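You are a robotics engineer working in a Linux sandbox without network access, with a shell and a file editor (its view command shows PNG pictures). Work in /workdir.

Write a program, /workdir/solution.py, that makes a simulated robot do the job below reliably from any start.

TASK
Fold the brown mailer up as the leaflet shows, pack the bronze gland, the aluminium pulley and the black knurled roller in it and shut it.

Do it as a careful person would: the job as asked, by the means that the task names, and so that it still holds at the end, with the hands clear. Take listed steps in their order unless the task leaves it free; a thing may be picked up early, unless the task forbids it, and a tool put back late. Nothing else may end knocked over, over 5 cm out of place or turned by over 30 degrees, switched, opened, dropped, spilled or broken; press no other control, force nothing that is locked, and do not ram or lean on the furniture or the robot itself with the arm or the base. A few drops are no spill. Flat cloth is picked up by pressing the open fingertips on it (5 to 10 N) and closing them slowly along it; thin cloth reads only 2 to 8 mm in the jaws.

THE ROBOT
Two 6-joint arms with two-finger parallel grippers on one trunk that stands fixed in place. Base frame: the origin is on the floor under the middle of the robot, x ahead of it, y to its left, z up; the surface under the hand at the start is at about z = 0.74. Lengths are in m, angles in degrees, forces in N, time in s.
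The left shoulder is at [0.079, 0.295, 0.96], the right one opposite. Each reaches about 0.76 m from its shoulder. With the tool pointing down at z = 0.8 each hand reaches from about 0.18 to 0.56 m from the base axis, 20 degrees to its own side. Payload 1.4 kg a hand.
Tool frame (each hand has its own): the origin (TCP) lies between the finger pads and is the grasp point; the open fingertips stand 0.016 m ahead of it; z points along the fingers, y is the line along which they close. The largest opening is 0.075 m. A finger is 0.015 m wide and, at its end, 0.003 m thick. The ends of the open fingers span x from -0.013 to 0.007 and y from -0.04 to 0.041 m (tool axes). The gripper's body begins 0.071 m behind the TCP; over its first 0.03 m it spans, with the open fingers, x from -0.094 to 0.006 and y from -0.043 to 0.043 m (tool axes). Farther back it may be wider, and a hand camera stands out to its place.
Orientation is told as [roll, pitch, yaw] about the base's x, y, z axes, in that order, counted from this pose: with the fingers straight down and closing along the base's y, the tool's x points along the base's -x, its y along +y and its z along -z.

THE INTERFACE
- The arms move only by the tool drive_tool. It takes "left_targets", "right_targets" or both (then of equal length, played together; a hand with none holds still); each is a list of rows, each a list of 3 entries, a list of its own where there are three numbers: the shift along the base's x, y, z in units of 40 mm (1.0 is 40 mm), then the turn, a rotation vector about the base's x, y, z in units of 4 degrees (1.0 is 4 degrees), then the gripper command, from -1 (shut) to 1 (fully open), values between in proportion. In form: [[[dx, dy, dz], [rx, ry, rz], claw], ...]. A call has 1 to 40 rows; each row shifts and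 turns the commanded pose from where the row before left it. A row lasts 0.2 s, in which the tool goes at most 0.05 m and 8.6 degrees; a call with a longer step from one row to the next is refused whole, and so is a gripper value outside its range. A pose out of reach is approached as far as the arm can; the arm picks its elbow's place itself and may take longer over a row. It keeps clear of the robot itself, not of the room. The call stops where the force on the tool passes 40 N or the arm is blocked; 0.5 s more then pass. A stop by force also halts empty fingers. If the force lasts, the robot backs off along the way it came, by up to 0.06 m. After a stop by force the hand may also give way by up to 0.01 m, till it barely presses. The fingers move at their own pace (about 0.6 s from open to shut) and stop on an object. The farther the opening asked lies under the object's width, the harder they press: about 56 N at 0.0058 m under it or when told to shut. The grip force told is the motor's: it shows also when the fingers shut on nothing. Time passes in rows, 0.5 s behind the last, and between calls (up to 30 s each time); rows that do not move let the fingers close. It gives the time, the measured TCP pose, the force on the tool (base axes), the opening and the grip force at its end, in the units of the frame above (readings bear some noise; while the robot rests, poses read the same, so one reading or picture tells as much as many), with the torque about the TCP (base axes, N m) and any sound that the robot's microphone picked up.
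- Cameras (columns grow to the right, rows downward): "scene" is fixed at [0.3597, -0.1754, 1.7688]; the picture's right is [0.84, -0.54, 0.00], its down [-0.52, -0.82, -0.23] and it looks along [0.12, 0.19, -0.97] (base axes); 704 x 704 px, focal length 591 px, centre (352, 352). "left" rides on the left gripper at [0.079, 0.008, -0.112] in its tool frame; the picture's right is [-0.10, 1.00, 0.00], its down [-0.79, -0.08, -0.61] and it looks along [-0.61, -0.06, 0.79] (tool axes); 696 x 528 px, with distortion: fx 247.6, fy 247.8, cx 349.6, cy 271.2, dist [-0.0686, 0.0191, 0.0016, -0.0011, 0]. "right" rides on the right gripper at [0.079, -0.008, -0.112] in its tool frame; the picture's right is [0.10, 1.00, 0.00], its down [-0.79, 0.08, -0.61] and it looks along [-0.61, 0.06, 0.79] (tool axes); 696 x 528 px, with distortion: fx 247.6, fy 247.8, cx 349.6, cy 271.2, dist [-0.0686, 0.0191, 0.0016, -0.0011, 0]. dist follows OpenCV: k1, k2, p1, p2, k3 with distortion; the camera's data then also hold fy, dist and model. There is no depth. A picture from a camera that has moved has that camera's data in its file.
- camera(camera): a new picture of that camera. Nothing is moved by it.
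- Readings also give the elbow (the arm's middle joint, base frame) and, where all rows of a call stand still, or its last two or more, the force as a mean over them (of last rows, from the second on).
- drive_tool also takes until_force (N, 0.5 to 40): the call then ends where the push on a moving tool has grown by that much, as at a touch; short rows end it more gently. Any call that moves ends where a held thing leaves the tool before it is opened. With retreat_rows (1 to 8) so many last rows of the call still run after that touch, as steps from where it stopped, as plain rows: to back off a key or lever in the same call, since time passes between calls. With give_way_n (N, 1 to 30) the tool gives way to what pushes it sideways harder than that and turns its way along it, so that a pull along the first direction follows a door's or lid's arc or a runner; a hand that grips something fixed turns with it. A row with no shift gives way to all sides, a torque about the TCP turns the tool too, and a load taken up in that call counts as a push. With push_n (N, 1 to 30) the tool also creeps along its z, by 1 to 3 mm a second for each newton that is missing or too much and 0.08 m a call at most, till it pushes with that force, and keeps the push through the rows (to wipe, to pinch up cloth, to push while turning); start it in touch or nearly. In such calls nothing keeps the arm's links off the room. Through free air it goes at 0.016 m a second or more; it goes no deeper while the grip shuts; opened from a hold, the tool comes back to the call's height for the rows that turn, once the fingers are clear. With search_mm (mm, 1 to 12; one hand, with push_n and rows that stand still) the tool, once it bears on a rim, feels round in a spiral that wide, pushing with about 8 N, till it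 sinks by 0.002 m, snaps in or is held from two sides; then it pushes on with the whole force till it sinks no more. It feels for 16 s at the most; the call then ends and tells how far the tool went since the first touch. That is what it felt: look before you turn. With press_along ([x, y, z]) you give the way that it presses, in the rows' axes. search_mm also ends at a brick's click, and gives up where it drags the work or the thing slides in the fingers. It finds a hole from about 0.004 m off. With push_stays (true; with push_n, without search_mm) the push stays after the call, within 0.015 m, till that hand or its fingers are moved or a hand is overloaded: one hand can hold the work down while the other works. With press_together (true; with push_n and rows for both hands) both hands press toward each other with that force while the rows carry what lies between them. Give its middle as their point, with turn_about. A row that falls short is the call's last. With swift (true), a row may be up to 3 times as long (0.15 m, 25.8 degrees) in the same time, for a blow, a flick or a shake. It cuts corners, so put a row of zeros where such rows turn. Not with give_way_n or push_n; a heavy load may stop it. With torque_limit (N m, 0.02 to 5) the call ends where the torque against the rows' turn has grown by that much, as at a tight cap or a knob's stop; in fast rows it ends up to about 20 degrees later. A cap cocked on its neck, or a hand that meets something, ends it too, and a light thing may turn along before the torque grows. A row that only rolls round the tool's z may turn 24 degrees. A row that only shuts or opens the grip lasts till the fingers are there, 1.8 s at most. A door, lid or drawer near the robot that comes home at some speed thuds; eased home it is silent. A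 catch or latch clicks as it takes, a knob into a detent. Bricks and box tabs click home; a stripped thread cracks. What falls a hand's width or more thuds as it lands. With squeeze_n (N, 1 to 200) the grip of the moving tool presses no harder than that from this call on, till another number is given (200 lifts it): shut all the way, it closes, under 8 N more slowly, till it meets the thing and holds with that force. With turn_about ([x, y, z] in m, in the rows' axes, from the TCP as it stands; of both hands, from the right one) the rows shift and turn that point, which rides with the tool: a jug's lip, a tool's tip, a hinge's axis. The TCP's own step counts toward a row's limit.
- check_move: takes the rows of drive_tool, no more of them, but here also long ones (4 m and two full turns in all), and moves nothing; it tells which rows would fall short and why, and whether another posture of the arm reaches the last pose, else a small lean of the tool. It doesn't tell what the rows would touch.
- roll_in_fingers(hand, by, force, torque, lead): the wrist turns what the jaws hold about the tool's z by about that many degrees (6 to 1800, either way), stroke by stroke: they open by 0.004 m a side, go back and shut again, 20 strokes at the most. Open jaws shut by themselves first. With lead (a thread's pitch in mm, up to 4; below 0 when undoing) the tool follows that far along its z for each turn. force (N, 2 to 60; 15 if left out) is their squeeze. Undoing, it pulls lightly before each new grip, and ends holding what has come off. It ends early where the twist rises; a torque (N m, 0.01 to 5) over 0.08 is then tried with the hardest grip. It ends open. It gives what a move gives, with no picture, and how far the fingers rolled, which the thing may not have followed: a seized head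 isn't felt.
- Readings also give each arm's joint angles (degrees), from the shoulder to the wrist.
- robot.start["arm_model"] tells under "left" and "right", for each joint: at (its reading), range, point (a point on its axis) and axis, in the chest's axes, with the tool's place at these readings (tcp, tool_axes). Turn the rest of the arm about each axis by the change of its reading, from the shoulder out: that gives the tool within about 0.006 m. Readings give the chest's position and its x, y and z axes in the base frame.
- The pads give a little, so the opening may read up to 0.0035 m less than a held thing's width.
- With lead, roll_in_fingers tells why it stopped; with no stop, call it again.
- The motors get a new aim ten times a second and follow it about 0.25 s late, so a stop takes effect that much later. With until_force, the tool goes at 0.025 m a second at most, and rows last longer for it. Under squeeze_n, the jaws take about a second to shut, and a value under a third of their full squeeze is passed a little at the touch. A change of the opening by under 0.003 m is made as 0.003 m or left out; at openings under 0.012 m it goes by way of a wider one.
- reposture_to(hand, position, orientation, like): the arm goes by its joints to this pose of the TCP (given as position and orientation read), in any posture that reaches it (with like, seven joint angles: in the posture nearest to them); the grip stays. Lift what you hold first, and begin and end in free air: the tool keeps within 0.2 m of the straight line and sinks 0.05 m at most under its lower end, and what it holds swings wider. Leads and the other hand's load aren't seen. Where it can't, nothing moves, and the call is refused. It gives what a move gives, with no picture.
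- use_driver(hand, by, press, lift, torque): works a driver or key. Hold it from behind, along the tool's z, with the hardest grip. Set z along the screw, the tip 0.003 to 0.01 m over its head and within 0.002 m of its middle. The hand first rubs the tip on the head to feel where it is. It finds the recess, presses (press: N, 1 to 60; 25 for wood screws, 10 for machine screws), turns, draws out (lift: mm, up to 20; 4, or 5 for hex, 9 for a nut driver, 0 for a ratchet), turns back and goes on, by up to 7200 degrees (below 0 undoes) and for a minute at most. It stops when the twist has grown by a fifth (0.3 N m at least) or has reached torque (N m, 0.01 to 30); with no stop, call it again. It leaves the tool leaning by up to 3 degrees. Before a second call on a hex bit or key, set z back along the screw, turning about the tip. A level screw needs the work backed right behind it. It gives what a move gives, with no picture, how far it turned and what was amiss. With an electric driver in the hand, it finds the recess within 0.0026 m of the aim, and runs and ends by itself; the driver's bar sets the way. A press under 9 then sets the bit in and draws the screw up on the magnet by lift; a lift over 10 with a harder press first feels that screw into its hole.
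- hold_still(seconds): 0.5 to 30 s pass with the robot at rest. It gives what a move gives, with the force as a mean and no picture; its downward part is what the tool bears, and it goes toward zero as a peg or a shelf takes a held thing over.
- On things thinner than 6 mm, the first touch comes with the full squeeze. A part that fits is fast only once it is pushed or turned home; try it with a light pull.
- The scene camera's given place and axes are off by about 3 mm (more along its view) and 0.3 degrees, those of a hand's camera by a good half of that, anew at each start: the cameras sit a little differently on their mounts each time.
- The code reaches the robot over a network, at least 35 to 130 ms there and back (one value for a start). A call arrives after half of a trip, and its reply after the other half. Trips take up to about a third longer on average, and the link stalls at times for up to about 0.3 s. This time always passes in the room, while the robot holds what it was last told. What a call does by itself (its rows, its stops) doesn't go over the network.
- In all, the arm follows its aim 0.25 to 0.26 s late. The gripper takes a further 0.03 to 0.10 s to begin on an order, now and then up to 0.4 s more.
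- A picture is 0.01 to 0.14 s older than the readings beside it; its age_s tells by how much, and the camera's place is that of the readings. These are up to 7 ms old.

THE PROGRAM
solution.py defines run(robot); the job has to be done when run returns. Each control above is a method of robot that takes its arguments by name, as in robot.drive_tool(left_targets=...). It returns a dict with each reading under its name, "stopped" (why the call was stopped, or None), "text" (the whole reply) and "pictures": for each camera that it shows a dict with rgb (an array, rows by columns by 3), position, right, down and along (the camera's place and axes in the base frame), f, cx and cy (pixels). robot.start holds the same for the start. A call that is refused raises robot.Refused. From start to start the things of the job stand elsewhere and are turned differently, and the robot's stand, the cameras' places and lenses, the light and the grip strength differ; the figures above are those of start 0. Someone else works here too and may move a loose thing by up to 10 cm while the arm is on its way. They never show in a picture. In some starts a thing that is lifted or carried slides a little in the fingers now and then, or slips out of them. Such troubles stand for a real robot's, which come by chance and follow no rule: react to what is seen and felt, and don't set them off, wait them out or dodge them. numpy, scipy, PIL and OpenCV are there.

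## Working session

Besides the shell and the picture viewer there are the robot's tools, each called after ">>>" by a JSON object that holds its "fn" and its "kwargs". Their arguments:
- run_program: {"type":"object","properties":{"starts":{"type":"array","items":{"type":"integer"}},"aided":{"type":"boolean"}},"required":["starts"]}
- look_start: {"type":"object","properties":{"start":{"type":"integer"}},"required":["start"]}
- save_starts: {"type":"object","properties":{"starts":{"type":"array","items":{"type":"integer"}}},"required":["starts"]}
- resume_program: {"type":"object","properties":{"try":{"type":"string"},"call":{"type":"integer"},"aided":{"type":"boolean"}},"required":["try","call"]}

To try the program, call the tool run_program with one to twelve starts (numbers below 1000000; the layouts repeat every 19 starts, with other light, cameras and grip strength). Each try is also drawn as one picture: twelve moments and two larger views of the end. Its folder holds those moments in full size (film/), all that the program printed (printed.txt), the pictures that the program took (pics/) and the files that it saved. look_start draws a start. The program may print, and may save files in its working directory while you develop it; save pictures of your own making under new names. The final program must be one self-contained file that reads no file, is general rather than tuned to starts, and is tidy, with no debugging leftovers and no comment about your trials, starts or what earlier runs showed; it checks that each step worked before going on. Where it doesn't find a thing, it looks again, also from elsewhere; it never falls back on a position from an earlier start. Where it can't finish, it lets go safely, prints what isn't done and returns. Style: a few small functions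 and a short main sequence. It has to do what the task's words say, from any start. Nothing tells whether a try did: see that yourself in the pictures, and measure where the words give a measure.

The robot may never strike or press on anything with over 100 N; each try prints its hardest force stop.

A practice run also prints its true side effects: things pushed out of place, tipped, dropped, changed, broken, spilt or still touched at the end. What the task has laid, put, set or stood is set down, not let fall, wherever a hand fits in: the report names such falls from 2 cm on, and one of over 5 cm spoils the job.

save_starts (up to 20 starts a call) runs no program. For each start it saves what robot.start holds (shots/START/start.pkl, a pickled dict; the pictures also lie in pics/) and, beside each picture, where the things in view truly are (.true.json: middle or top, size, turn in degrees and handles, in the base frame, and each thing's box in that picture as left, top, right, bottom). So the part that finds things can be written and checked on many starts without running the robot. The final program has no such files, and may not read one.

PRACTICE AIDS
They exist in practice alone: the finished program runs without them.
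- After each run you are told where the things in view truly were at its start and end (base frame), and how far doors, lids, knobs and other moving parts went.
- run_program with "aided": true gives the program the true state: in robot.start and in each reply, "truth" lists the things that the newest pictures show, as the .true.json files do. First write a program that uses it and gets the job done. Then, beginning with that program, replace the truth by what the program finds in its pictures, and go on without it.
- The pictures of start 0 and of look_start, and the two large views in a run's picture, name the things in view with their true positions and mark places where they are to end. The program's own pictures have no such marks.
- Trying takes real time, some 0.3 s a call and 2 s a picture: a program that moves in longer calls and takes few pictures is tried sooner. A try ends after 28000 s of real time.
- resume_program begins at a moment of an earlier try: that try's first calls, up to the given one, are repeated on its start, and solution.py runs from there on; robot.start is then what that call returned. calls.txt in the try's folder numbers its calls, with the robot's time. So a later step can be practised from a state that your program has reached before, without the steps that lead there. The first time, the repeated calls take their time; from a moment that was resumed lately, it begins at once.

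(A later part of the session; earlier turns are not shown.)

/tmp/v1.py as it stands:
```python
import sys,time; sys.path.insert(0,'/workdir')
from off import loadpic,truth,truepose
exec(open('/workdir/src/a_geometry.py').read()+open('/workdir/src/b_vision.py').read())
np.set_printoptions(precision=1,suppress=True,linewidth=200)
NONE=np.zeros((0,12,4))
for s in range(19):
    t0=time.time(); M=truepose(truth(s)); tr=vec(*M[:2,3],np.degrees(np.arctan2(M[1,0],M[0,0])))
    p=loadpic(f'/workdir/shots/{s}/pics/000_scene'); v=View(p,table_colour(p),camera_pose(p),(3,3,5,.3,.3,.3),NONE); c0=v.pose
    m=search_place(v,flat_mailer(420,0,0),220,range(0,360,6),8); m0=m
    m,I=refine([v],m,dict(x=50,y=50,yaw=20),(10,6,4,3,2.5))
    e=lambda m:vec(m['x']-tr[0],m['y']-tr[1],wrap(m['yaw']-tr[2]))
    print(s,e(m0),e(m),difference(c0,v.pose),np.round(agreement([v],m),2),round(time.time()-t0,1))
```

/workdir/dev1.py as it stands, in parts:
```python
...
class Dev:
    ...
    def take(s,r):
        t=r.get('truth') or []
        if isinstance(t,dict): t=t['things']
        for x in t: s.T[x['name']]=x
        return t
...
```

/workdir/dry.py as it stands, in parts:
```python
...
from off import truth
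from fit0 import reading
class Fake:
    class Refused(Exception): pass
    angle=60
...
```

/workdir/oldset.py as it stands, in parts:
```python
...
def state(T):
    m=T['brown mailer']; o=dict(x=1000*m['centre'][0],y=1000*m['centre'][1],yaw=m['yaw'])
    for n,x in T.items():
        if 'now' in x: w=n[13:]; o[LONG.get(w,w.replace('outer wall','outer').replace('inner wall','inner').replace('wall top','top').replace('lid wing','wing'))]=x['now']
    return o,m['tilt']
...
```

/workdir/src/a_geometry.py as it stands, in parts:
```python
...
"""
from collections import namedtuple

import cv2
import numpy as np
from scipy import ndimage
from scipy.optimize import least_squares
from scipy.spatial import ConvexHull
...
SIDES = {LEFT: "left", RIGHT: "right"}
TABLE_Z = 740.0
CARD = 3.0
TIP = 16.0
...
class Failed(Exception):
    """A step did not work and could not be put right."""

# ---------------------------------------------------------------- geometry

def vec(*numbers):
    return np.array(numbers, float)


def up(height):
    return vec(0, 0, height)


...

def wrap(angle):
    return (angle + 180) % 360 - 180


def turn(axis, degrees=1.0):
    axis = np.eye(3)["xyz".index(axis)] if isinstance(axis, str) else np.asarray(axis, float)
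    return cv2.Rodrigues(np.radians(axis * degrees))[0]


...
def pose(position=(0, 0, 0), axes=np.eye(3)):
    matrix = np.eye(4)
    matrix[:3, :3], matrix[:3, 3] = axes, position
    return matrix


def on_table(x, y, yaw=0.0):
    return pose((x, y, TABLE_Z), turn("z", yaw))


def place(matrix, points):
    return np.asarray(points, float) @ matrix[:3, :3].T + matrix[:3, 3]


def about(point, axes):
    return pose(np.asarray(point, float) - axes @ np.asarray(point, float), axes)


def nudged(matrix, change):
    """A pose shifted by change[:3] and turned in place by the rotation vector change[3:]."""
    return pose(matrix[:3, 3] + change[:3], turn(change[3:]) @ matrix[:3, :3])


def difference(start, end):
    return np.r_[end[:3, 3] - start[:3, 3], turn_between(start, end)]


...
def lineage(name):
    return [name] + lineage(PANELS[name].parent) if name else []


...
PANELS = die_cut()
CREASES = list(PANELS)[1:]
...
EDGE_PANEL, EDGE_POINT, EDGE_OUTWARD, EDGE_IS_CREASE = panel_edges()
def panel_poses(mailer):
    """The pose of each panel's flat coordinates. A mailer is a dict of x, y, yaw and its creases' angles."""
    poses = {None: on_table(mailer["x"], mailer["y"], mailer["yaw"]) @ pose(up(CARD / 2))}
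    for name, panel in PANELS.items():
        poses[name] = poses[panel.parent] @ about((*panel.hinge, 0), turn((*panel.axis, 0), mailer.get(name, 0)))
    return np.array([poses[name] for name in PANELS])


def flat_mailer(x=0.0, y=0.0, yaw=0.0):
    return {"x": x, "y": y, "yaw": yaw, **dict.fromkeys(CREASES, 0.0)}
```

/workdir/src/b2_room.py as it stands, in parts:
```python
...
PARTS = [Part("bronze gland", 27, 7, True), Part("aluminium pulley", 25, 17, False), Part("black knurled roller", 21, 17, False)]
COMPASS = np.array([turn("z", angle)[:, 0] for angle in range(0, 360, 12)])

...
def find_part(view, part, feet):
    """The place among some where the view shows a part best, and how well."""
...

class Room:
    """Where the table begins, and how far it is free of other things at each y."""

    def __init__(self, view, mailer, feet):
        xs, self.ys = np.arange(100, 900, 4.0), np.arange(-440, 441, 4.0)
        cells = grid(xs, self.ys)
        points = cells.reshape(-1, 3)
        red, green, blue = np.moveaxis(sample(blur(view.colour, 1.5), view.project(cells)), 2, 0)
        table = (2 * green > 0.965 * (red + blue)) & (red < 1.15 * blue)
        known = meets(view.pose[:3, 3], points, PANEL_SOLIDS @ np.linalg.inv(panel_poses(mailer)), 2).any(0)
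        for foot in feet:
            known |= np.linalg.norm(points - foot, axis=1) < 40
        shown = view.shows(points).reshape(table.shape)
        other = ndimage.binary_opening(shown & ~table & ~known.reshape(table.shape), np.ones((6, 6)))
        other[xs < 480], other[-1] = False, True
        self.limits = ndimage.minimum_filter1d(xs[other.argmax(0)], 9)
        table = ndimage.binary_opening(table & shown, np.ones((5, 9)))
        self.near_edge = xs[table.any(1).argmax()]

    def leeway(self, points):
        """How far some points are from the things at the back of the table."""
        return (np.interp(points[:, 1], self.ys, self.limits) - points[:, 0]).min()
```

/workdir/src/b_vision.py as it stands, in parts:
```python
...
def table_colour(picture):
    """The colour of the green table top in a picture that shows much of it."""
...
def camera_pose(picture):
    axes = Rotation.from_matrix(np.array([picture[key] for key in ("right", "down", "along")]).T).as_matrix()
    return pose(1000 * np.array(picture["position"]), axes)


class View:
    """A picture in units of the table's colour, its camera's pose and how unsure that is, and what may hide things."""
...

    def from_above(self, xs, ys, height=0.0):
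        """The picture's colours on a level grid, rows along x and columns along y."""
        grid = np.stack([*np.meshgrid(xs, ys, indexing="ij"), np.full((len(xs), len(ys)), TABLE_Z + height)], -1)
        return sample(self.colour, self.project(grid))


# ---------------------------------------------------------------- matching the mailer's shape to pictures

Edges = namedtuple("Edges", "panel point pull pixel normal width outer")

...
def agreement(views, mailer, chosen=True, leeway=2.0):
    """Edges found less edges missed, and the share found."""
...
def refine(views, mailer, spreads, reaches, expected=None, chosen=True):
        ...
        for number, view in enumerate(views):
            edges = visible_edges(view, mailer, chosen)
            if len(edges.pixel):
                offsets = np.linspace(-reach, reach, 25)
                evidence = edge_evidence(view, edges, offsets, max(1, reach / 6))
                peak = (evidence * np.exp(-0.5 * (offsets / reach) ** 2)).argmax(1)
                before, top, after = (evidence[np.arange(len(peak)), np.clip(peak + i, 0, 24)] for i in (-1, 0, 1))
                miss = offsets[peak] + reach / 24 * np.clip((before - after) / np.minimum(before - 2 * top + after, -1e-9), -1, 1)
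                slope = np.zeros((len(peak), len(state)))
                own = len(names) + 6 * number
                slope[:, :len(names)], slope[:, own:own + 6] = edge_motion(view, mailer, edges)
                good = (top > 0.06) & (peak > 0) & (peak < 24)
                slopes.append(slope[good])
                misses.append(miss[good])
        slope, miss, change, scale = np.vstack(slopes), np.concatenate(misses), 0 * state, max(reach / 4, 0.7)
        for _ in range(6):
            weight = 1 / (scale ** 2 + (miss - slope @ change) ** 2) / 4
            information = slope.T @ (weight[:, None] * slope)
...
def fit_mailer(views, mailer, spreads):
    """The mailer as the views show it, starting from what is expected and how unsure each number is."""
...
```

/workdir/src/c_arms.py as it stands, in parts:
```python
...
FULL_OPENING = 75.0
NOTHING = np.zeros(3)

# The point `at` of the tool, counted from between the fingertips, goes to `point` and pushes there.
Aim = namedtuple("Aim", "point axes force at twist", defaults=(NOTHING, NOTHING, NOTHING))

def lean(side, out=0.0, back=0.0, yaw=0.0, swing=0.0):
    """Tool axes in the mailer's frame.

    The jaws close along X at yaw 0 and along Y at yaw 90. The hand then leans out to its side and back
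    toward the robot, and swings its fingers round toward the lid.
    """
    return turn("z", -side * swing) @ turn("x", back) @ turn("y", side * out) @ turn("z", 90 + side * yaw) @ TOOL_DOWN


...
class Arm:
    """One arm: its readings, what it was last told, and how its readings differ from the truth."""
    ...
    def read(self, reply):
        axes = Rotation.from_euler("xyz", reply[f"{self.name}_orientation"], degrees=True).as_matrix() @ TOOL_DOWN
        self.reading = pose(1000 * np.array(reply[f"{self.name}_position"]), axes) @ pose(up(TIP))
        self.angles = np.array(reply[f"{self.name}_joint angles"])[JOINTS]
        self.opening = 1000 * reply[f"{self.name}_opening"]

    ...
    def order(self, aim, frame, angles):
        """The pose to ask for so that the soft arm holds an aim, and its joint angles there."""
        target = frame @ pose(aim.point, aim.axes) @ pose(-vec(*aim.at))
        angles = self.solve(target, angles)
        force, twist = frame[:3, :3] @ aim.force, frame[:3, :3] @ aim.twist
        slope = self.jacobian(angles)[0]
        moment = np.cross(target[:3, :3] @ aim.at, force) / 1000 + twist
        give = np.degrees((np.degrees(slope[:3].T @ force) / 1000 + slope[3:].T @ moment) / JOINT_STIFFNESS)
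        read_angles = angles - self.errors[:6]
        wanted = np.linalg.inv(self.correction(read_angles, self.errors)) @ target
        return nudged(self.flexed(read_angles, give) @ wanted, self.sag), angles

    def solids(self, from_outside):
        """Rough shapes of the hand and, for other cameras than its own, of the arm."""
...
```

```bash
cd /workdir
python3 - <<'E'
s=open('src/c_arms.py').read()
old=s[s.index("# The point `at` of the tool"):s.index("def lean(")]
new='''
class Aim(namedtuple("Aim", "point axes at force twist opening", defaults=(NOTHING, NOTHING, NOTHING, None))):
    """The point `at` of the tool, counted from between the fingertips, goes to `point` and pushes there."""

    def by(self, *shift):
        return self._replace(point=self.point + vec(*shift))

    def back(self, distance):
        return self.by(*(-distance * self.axes[:, 2]))

    def pushing(self, *force):
        return self._replace(force=vec(*force))

    def opened(self, opening):
        return self._replace(opening=opening)

    def carried(self, motion):
        return self._replace(point=place(motion, self.point), axes=motion[:3, :3] @ self.axes)


'''
s=s.replace(old,new)
s=s.replace("target[:3, :3] @ aim.at, force","target[:3, :3] @ vec(*aim.at), force")
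open('src/c_arms.py','w').write(s)
s=open('src/a_geometry.py').read()
s=s.replace('''def flat_mailer(''','''def on_panel(name, point, *angles):
    """A point of a panel, given as it lies flat, with the creases from there to the floor at some angles."""
    for crease, angle in zip(lineage(name), angles):
        point = place(about((*PANELS[crease].hinge, 0), turn((*PANELS[crease].axis, 0), angle)), point)
    return point + up(CARD / 2)


def outline(mailer):
    poses = panel_poses(mailer)[EDGE_PANEL]
    return (poses[:, :3, :3] @ EDGE_POINT[..., None])[..., 0] + poses[:, :3, 3]


def frame_of(mailer):
    return on_table(mailer["x"], mailer["y"], mailer["yaw"])


def flat_mailer(''')
s=s.replace('poses = {None: on_table(mailer["x"], mailer["y"], mailer["yaw"]) @ pose(up(CARD / 2))}','poses = {None: frame_of(mailer) @ pose(up(CARD / 2))}')
s=s.replace('''

# ---------------------------------------------------------------- geometry
''','''

def require(condition, trouble):
    if not condition:
        raise Failed(trouble)


# ---------------------------------------------------------------- geometry
''')
s=s.replace("def wrap(angle):","def length(vector):\n    return float(np.linalg.norm(vector))\n\n\ndef wrap(angle):")
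s=s.replace("from collections import namedtuple\n","import re\nfrom collections import namedtuple\n").replace("import numpy as np\n","import numpy as np\nfrom numpy import interp\n")
open('src/a_geometry.py','w').write(s)
s=open('src/b_vision.py').read()
s=s.replace("                slope = np.zeros((len(peak), len(state)))\n","                miss -= EDGE_BLOOM * edges.outer\n                slope = np.zeros((len(peak), len(state)))\n")
s=s.replace('Edges = namedtuple(','EDGE_BLOOM = 0.35\nEdges = namedtuple(')
s=s[:s.index("\n    def from_above")]+s[s.index("\n\n# ---------------------------------------------------------------- matching"):]
open('src/b_vision.py','w').write(s)
s=open('src/b2_room.py').read()
s=s[:s.index("    def leeway")]+'''    def fitted(self, mailer):
        """The mailer moved along x till it is clear of the things at the back and of the robot's column."""
        x, y, z = outline(mailer).T
        behind = (interp(y, self.ys, self.limits) + 0.2 * (z - TABLE_Z) - x).min() - 18
        ahead = (np.sqrt(np.maximum(COLUMN_RADIUS ** 2 - y ** 2, 0)) - x)[np.abs(y) < COLUMN_RADIUS].max(initial=-np.inf)
        return {**mailer, "x": mailer["x"] + max(min(behind, 0), ahead)}
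'''
s=s.replace("COMPASS =","COLUMN_RADIUS = 125.0\nCOMPASS =")
s=s.replace('''class Room:''','''def find_parts(views, feet, least=0.56):
    """Where the views show parts, among some places. Each place goes to the part that fits it best."""
    sightings = [(part, *find_part(view, part, feet)) for view in views for part in PARTS]
    found = {}
    for part, foot, score in sorted(sightings, key=lambda sighting: -sighting[2]):
        if score > least and part not in found and all(length(foot - other) > 30 for other in found.values()):
            found[part] = foot
    return found


class Room:''')
open('src/b2_room.py','w').write(s)
E
python3 /tmp/v1.py | awk '{print}' | cut -c1-150 | tail -19
cat > src/d_rig.py <<'E'


# ---------------------------------------------------------------- the robot as a whole

TABLE = on_table(0, 0)
TIP_TO_TCP = pose(up(-TIP))
UNLIMITED = 200


def in_rows(start, keys, pace):
    """Keyframes cut into steps that one row can take. Each is a dict of side -> (pose, opening)."""
    rows = []
    for key in keys:
        steps = {side: difference(start[side] @ TIP_TO_TCP, goal @ TIP_TO_TCP) for side, (goal, _) in key.items()}
        count = 1 + int(max(max(length(step[:3]) / pace, length(step[3:]) / 8) for step in steps.values()))
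        for share in np.arange(1, count + 1) / count:
            rows.append({side: (nudged(start[side] @ TIP_TO_TCP, share * steps[side]) @ pose(up(TIP)), key[side][1]) for side in key})
        start = {side: goal for side, (goal, _) in key.items()}
    return rows


class Rig:
    """The robot, with what is known of its arms and cameras, of the mailer, the parts and the room.

    Aims are in the mailer's frame unless another is given.
    """

    def __init__(self, robot):
        self.robot = robot
        self.arms = {side: Arm(name, robot.start) for side, name in SIDES.items()}
        self.tables = {camera: table_colour(picture) for camera, picture in robot.start["pictures"].items()}
        self.scene = camera_pose(robot.start["pictures"]["scene"])
        self.mailer, self.room, self.feet = flat_mailer(), None, {}
        self.kept_share, self.locked, self.clicks = None, set(), 0

    def call(self, control, **arguments):
        try:
            reply = getattr(self.robot, control)(**arguments)
        except self.robot.Refused as refusal:
            raise Failed(f"the robot refused a move: {refusal}")
        for arm in self.arms.values():
            arm.read(reply)
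        self.clicks += reply["text"].count("click")
        return reply

    def drive(self, rows, **options):
        """Drive along rows of poses. A stop takes both arms' commands back to their readings; a harmless one is undone."""
        while rows:
            before = {side: (arm.told, arm.told_opening, arm.reading) for side, arm in self.arms.items()}
            targets = {side: [] for side in rows[0]}
            for row in rows[:40]:
                for side, (goal, opening) in row.items():
                    arm = self.arms[side]
                    step = difference(arm.told @ TIP_TO_TCP, goal @ TIP_TO_TCP).round(4)
                    targets[side].append([list(step[:3] / 40), list(step[3:] / 4), float(2 * opening / FULL_OPENING - 1)])
                    arm.told, arm.told_opening = goal, opening
            reply = self.call("drive_tool", **{f"{SIDES[side]}_targets": targets[side] for side in targets}, **options)
            done = 40
            if reply["stopped"]:
                for side, arm in self.arms.items():
                    arm.told = arm.reading if length(difference(before[side][0], arm.told)) > 0.1 else before[side][2]
                require("held thing left" in reply["stopped"], reply["stopped"])
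                done = int(re.search(r"row (\d+)", reply["stopped"])[1])
                goals = {**{side: state[:2] for side, state in before.items()}, **rows[done - 1]}
                self.drive(in_rows({side: arm.told for side, arm in self.arms.items()}, [goals], 15))
            rows = rows[done:]
        return reply

    def together(self, paths, pace=10, frame=None, **options):
        """Move hands through lists of aims, in step. The pace is in mm a row."""
        keys = [{} for _ in range(max(map(len, paths.values())))]
        for side, aims in paths.items():
            arm = self.arms[side]
            angles, opening = arm.angles, arm.told_opening
            for number, key in enumerate(keys):
                aim = aims[min(number, len(aims) - 1)]
                goal, angles = arm.order(aim, frame_of(self.mailer) if frame is None else frame, angles)
                opening = opening if aim.opening is None else aim.opening
                key[side], arm.loaded = (goal, opening), length(aim.force) > 3
        return self.drive(in_rows({side: self.arms[side].told for side in paths}, keys, pace), **options)

    def move(self, side, *aims, **options):
        self.together({side: aims}, **options)

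    def fly_together(self, paths, pace=30, frame=None, trust=0.4):
        """Move to places in free air, and learn how far the arms come to rest from their commands."""
        reply = self.together(paths, pace, frame)
        for arm in (self.arms[side] for side in paths):
            surprise = difference(arm.reading, arm.told) - arm.sag
            if "short by" in reply["text"] and length(surprise) > 8:
                arm.told = nudged(arm.reading, arm.sag)
            else:
                arm.sag += surprise * (0.8 if length(surprise) > 8 else trust)

    def fly(self, side, *aims, **options):
        self.fly_together({side: aims}, **options)

    def settle(self, side, aim, frame=None):
        """Come to rest exactly at a place in free air."""
        for _ in range(4):
            self.fly(side, aim, pace=15, frame=frame, trust=0.8)
            miss = self.here(side, aim.at, frame).point - aim.point
            if length(miss[:2]) < 1.2:
                return
        require(length(miss) < 6, f"the {SIDES[side]} hand does not get to its place")

    def here(self, side, at=NOTHING, frame=None):
        """The aim that a hand holds now."""
        tip = np.linalg.inv(frame_of(self.mailer) if frame is None else frame) @ self.arms[side].tip()
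        return Aim(place(tip, at), tip[:3, :3], at)

    def jaws(self, side, opening, squeeze=UNLIMITED):
        """Open or shut a hand where it stands. Returns the opening that it gets to."""
        self.drive([{side: (self.arms[side].told, opening)}] * 3, squeeze_n=squeeze)
        return self.arms[side].opening

    def wait(self, seconds):
        self.call("hold_still", seconds=seconds)

    def view(self, side=None):
        """A new picture from a hand's camera or, with no side, from the scene camera."""
        camera = SIDES.get(side, "scene")
        picture = self.call("camera", camera=camera)["pictures"][camera]
        hiding = [shape for other, arm in self.arms.items() for shape in arm.solids(other != side)]
        if side is None:
            return View(picture, self.tables[camera], self.scene, (1, 0.05), hiding)
        arm = self.arms[side]
        corrected = arm.camera(camera_pose(picture), arm.angles, arm.errors)
        return View(picture, self.tables[camera], corrected, (5, 1.5) if arm.loaded else (1, 0.3), hiding)

    def look(self, expected=None, doubt=12.0, drift=3.0, sides=SIDES):
        """Bring the mailer up to date. Creases that have moved are given with their likely angles. Returns it."""
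        views, expected = [self.view()] + [self.view(side) for side in sides], expected or {}
        guess = {**self.mailer, **expected}
        spreads = {name: 0.01 if name in self.locked else doubt if name in expected else 2.0 for name in CREASES}
        for reach in (drift, 16.0, 55.0):
            for view in views:
                view.pose = view.given
            found = fit_mailer(views, guess, {**spreads, "x": reach, "y": reach, "yaw": 1 + reach / 4})
            if agreement(views, found)[1] > 0.62:
                self.mailer = found
                return found
        raise Failed("the mailer does not look as it should")
E
```

```text
Traceback (most recent call last):
  File "/tmp/v1.py", line 10, in <module>
    m,I=refine([v],m,dict(x=50,y=50,yaw=20),(10,6,4,3,2.5))
        ~~~~~~^^^^^^^^^^^^^^^^^^^^^^^^^^^^^^^^^^^^^^^^^^^^^
  File "<string>", line 379, in refine
ValueError: operands could not be broadcast together with shapes (25,25) (37,37) 
```

```bash
cd /workdir; sed -i 's/(3,3,5,.3,.3,.3)/(4,.3)/; s/print(s,e(m0),e(m),difference(c0,v.pose),np.round(agreement(\[v\],m),2),round(time.time()-t0,1))/print(s,e(m),difference(c0,v.pose)[2].round(1),round(agreement([v],m)[1],2),end=" | ")/' /tmp/v1.py; python3 /tmp/v1.py
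```

```text
0 [-7.6  1.4  0.2] 0.4 0.84 | 1 [ 0.3 -1.7 -0.1] -1.7 0.74 | 2 [ 9.   2.6 -0.1] -3.0 0.78 | 3 [6.9 1.8 0.1] -0.7 0.76 | 4 [2.9 5.8 0.1] 1.6 0.94 | 5 [-0.6 -3.5  0.2] -3.6 0.86 | 6 [-1.4 -1.7  0. ] -1.8 0.88 | 7 [-4.3 -6.   0. ] -0.9 0.88 | 8 [3.2 3.9 0.3] -1.6 0.58 | 9 [7.2 1.  0.3] 0.8 0.69 | 10 [-1.8 -3.8  0. ] -3.8 0.72 | 11 [0.6 4.7 0. ] -0.8 0.64 | 12 [-2.6  7.2  0.2] -2.9 0.94 | 13 [-3.9  0.1 -0.1] -2.7 0.74 | 14 [ 1.4 -2.9  0.3] -2.4 0.74 | 15 [-1.5 -1.   0.1] 1.5 0.86 | 16 [-0.6  2.5 -0.1] 2.9 0.78 | 17 [-2.2  5.7  0. ] 1.3 0.86 | 18 [-3.3  2.3 -0.1] -2.6 0.71 | 
```

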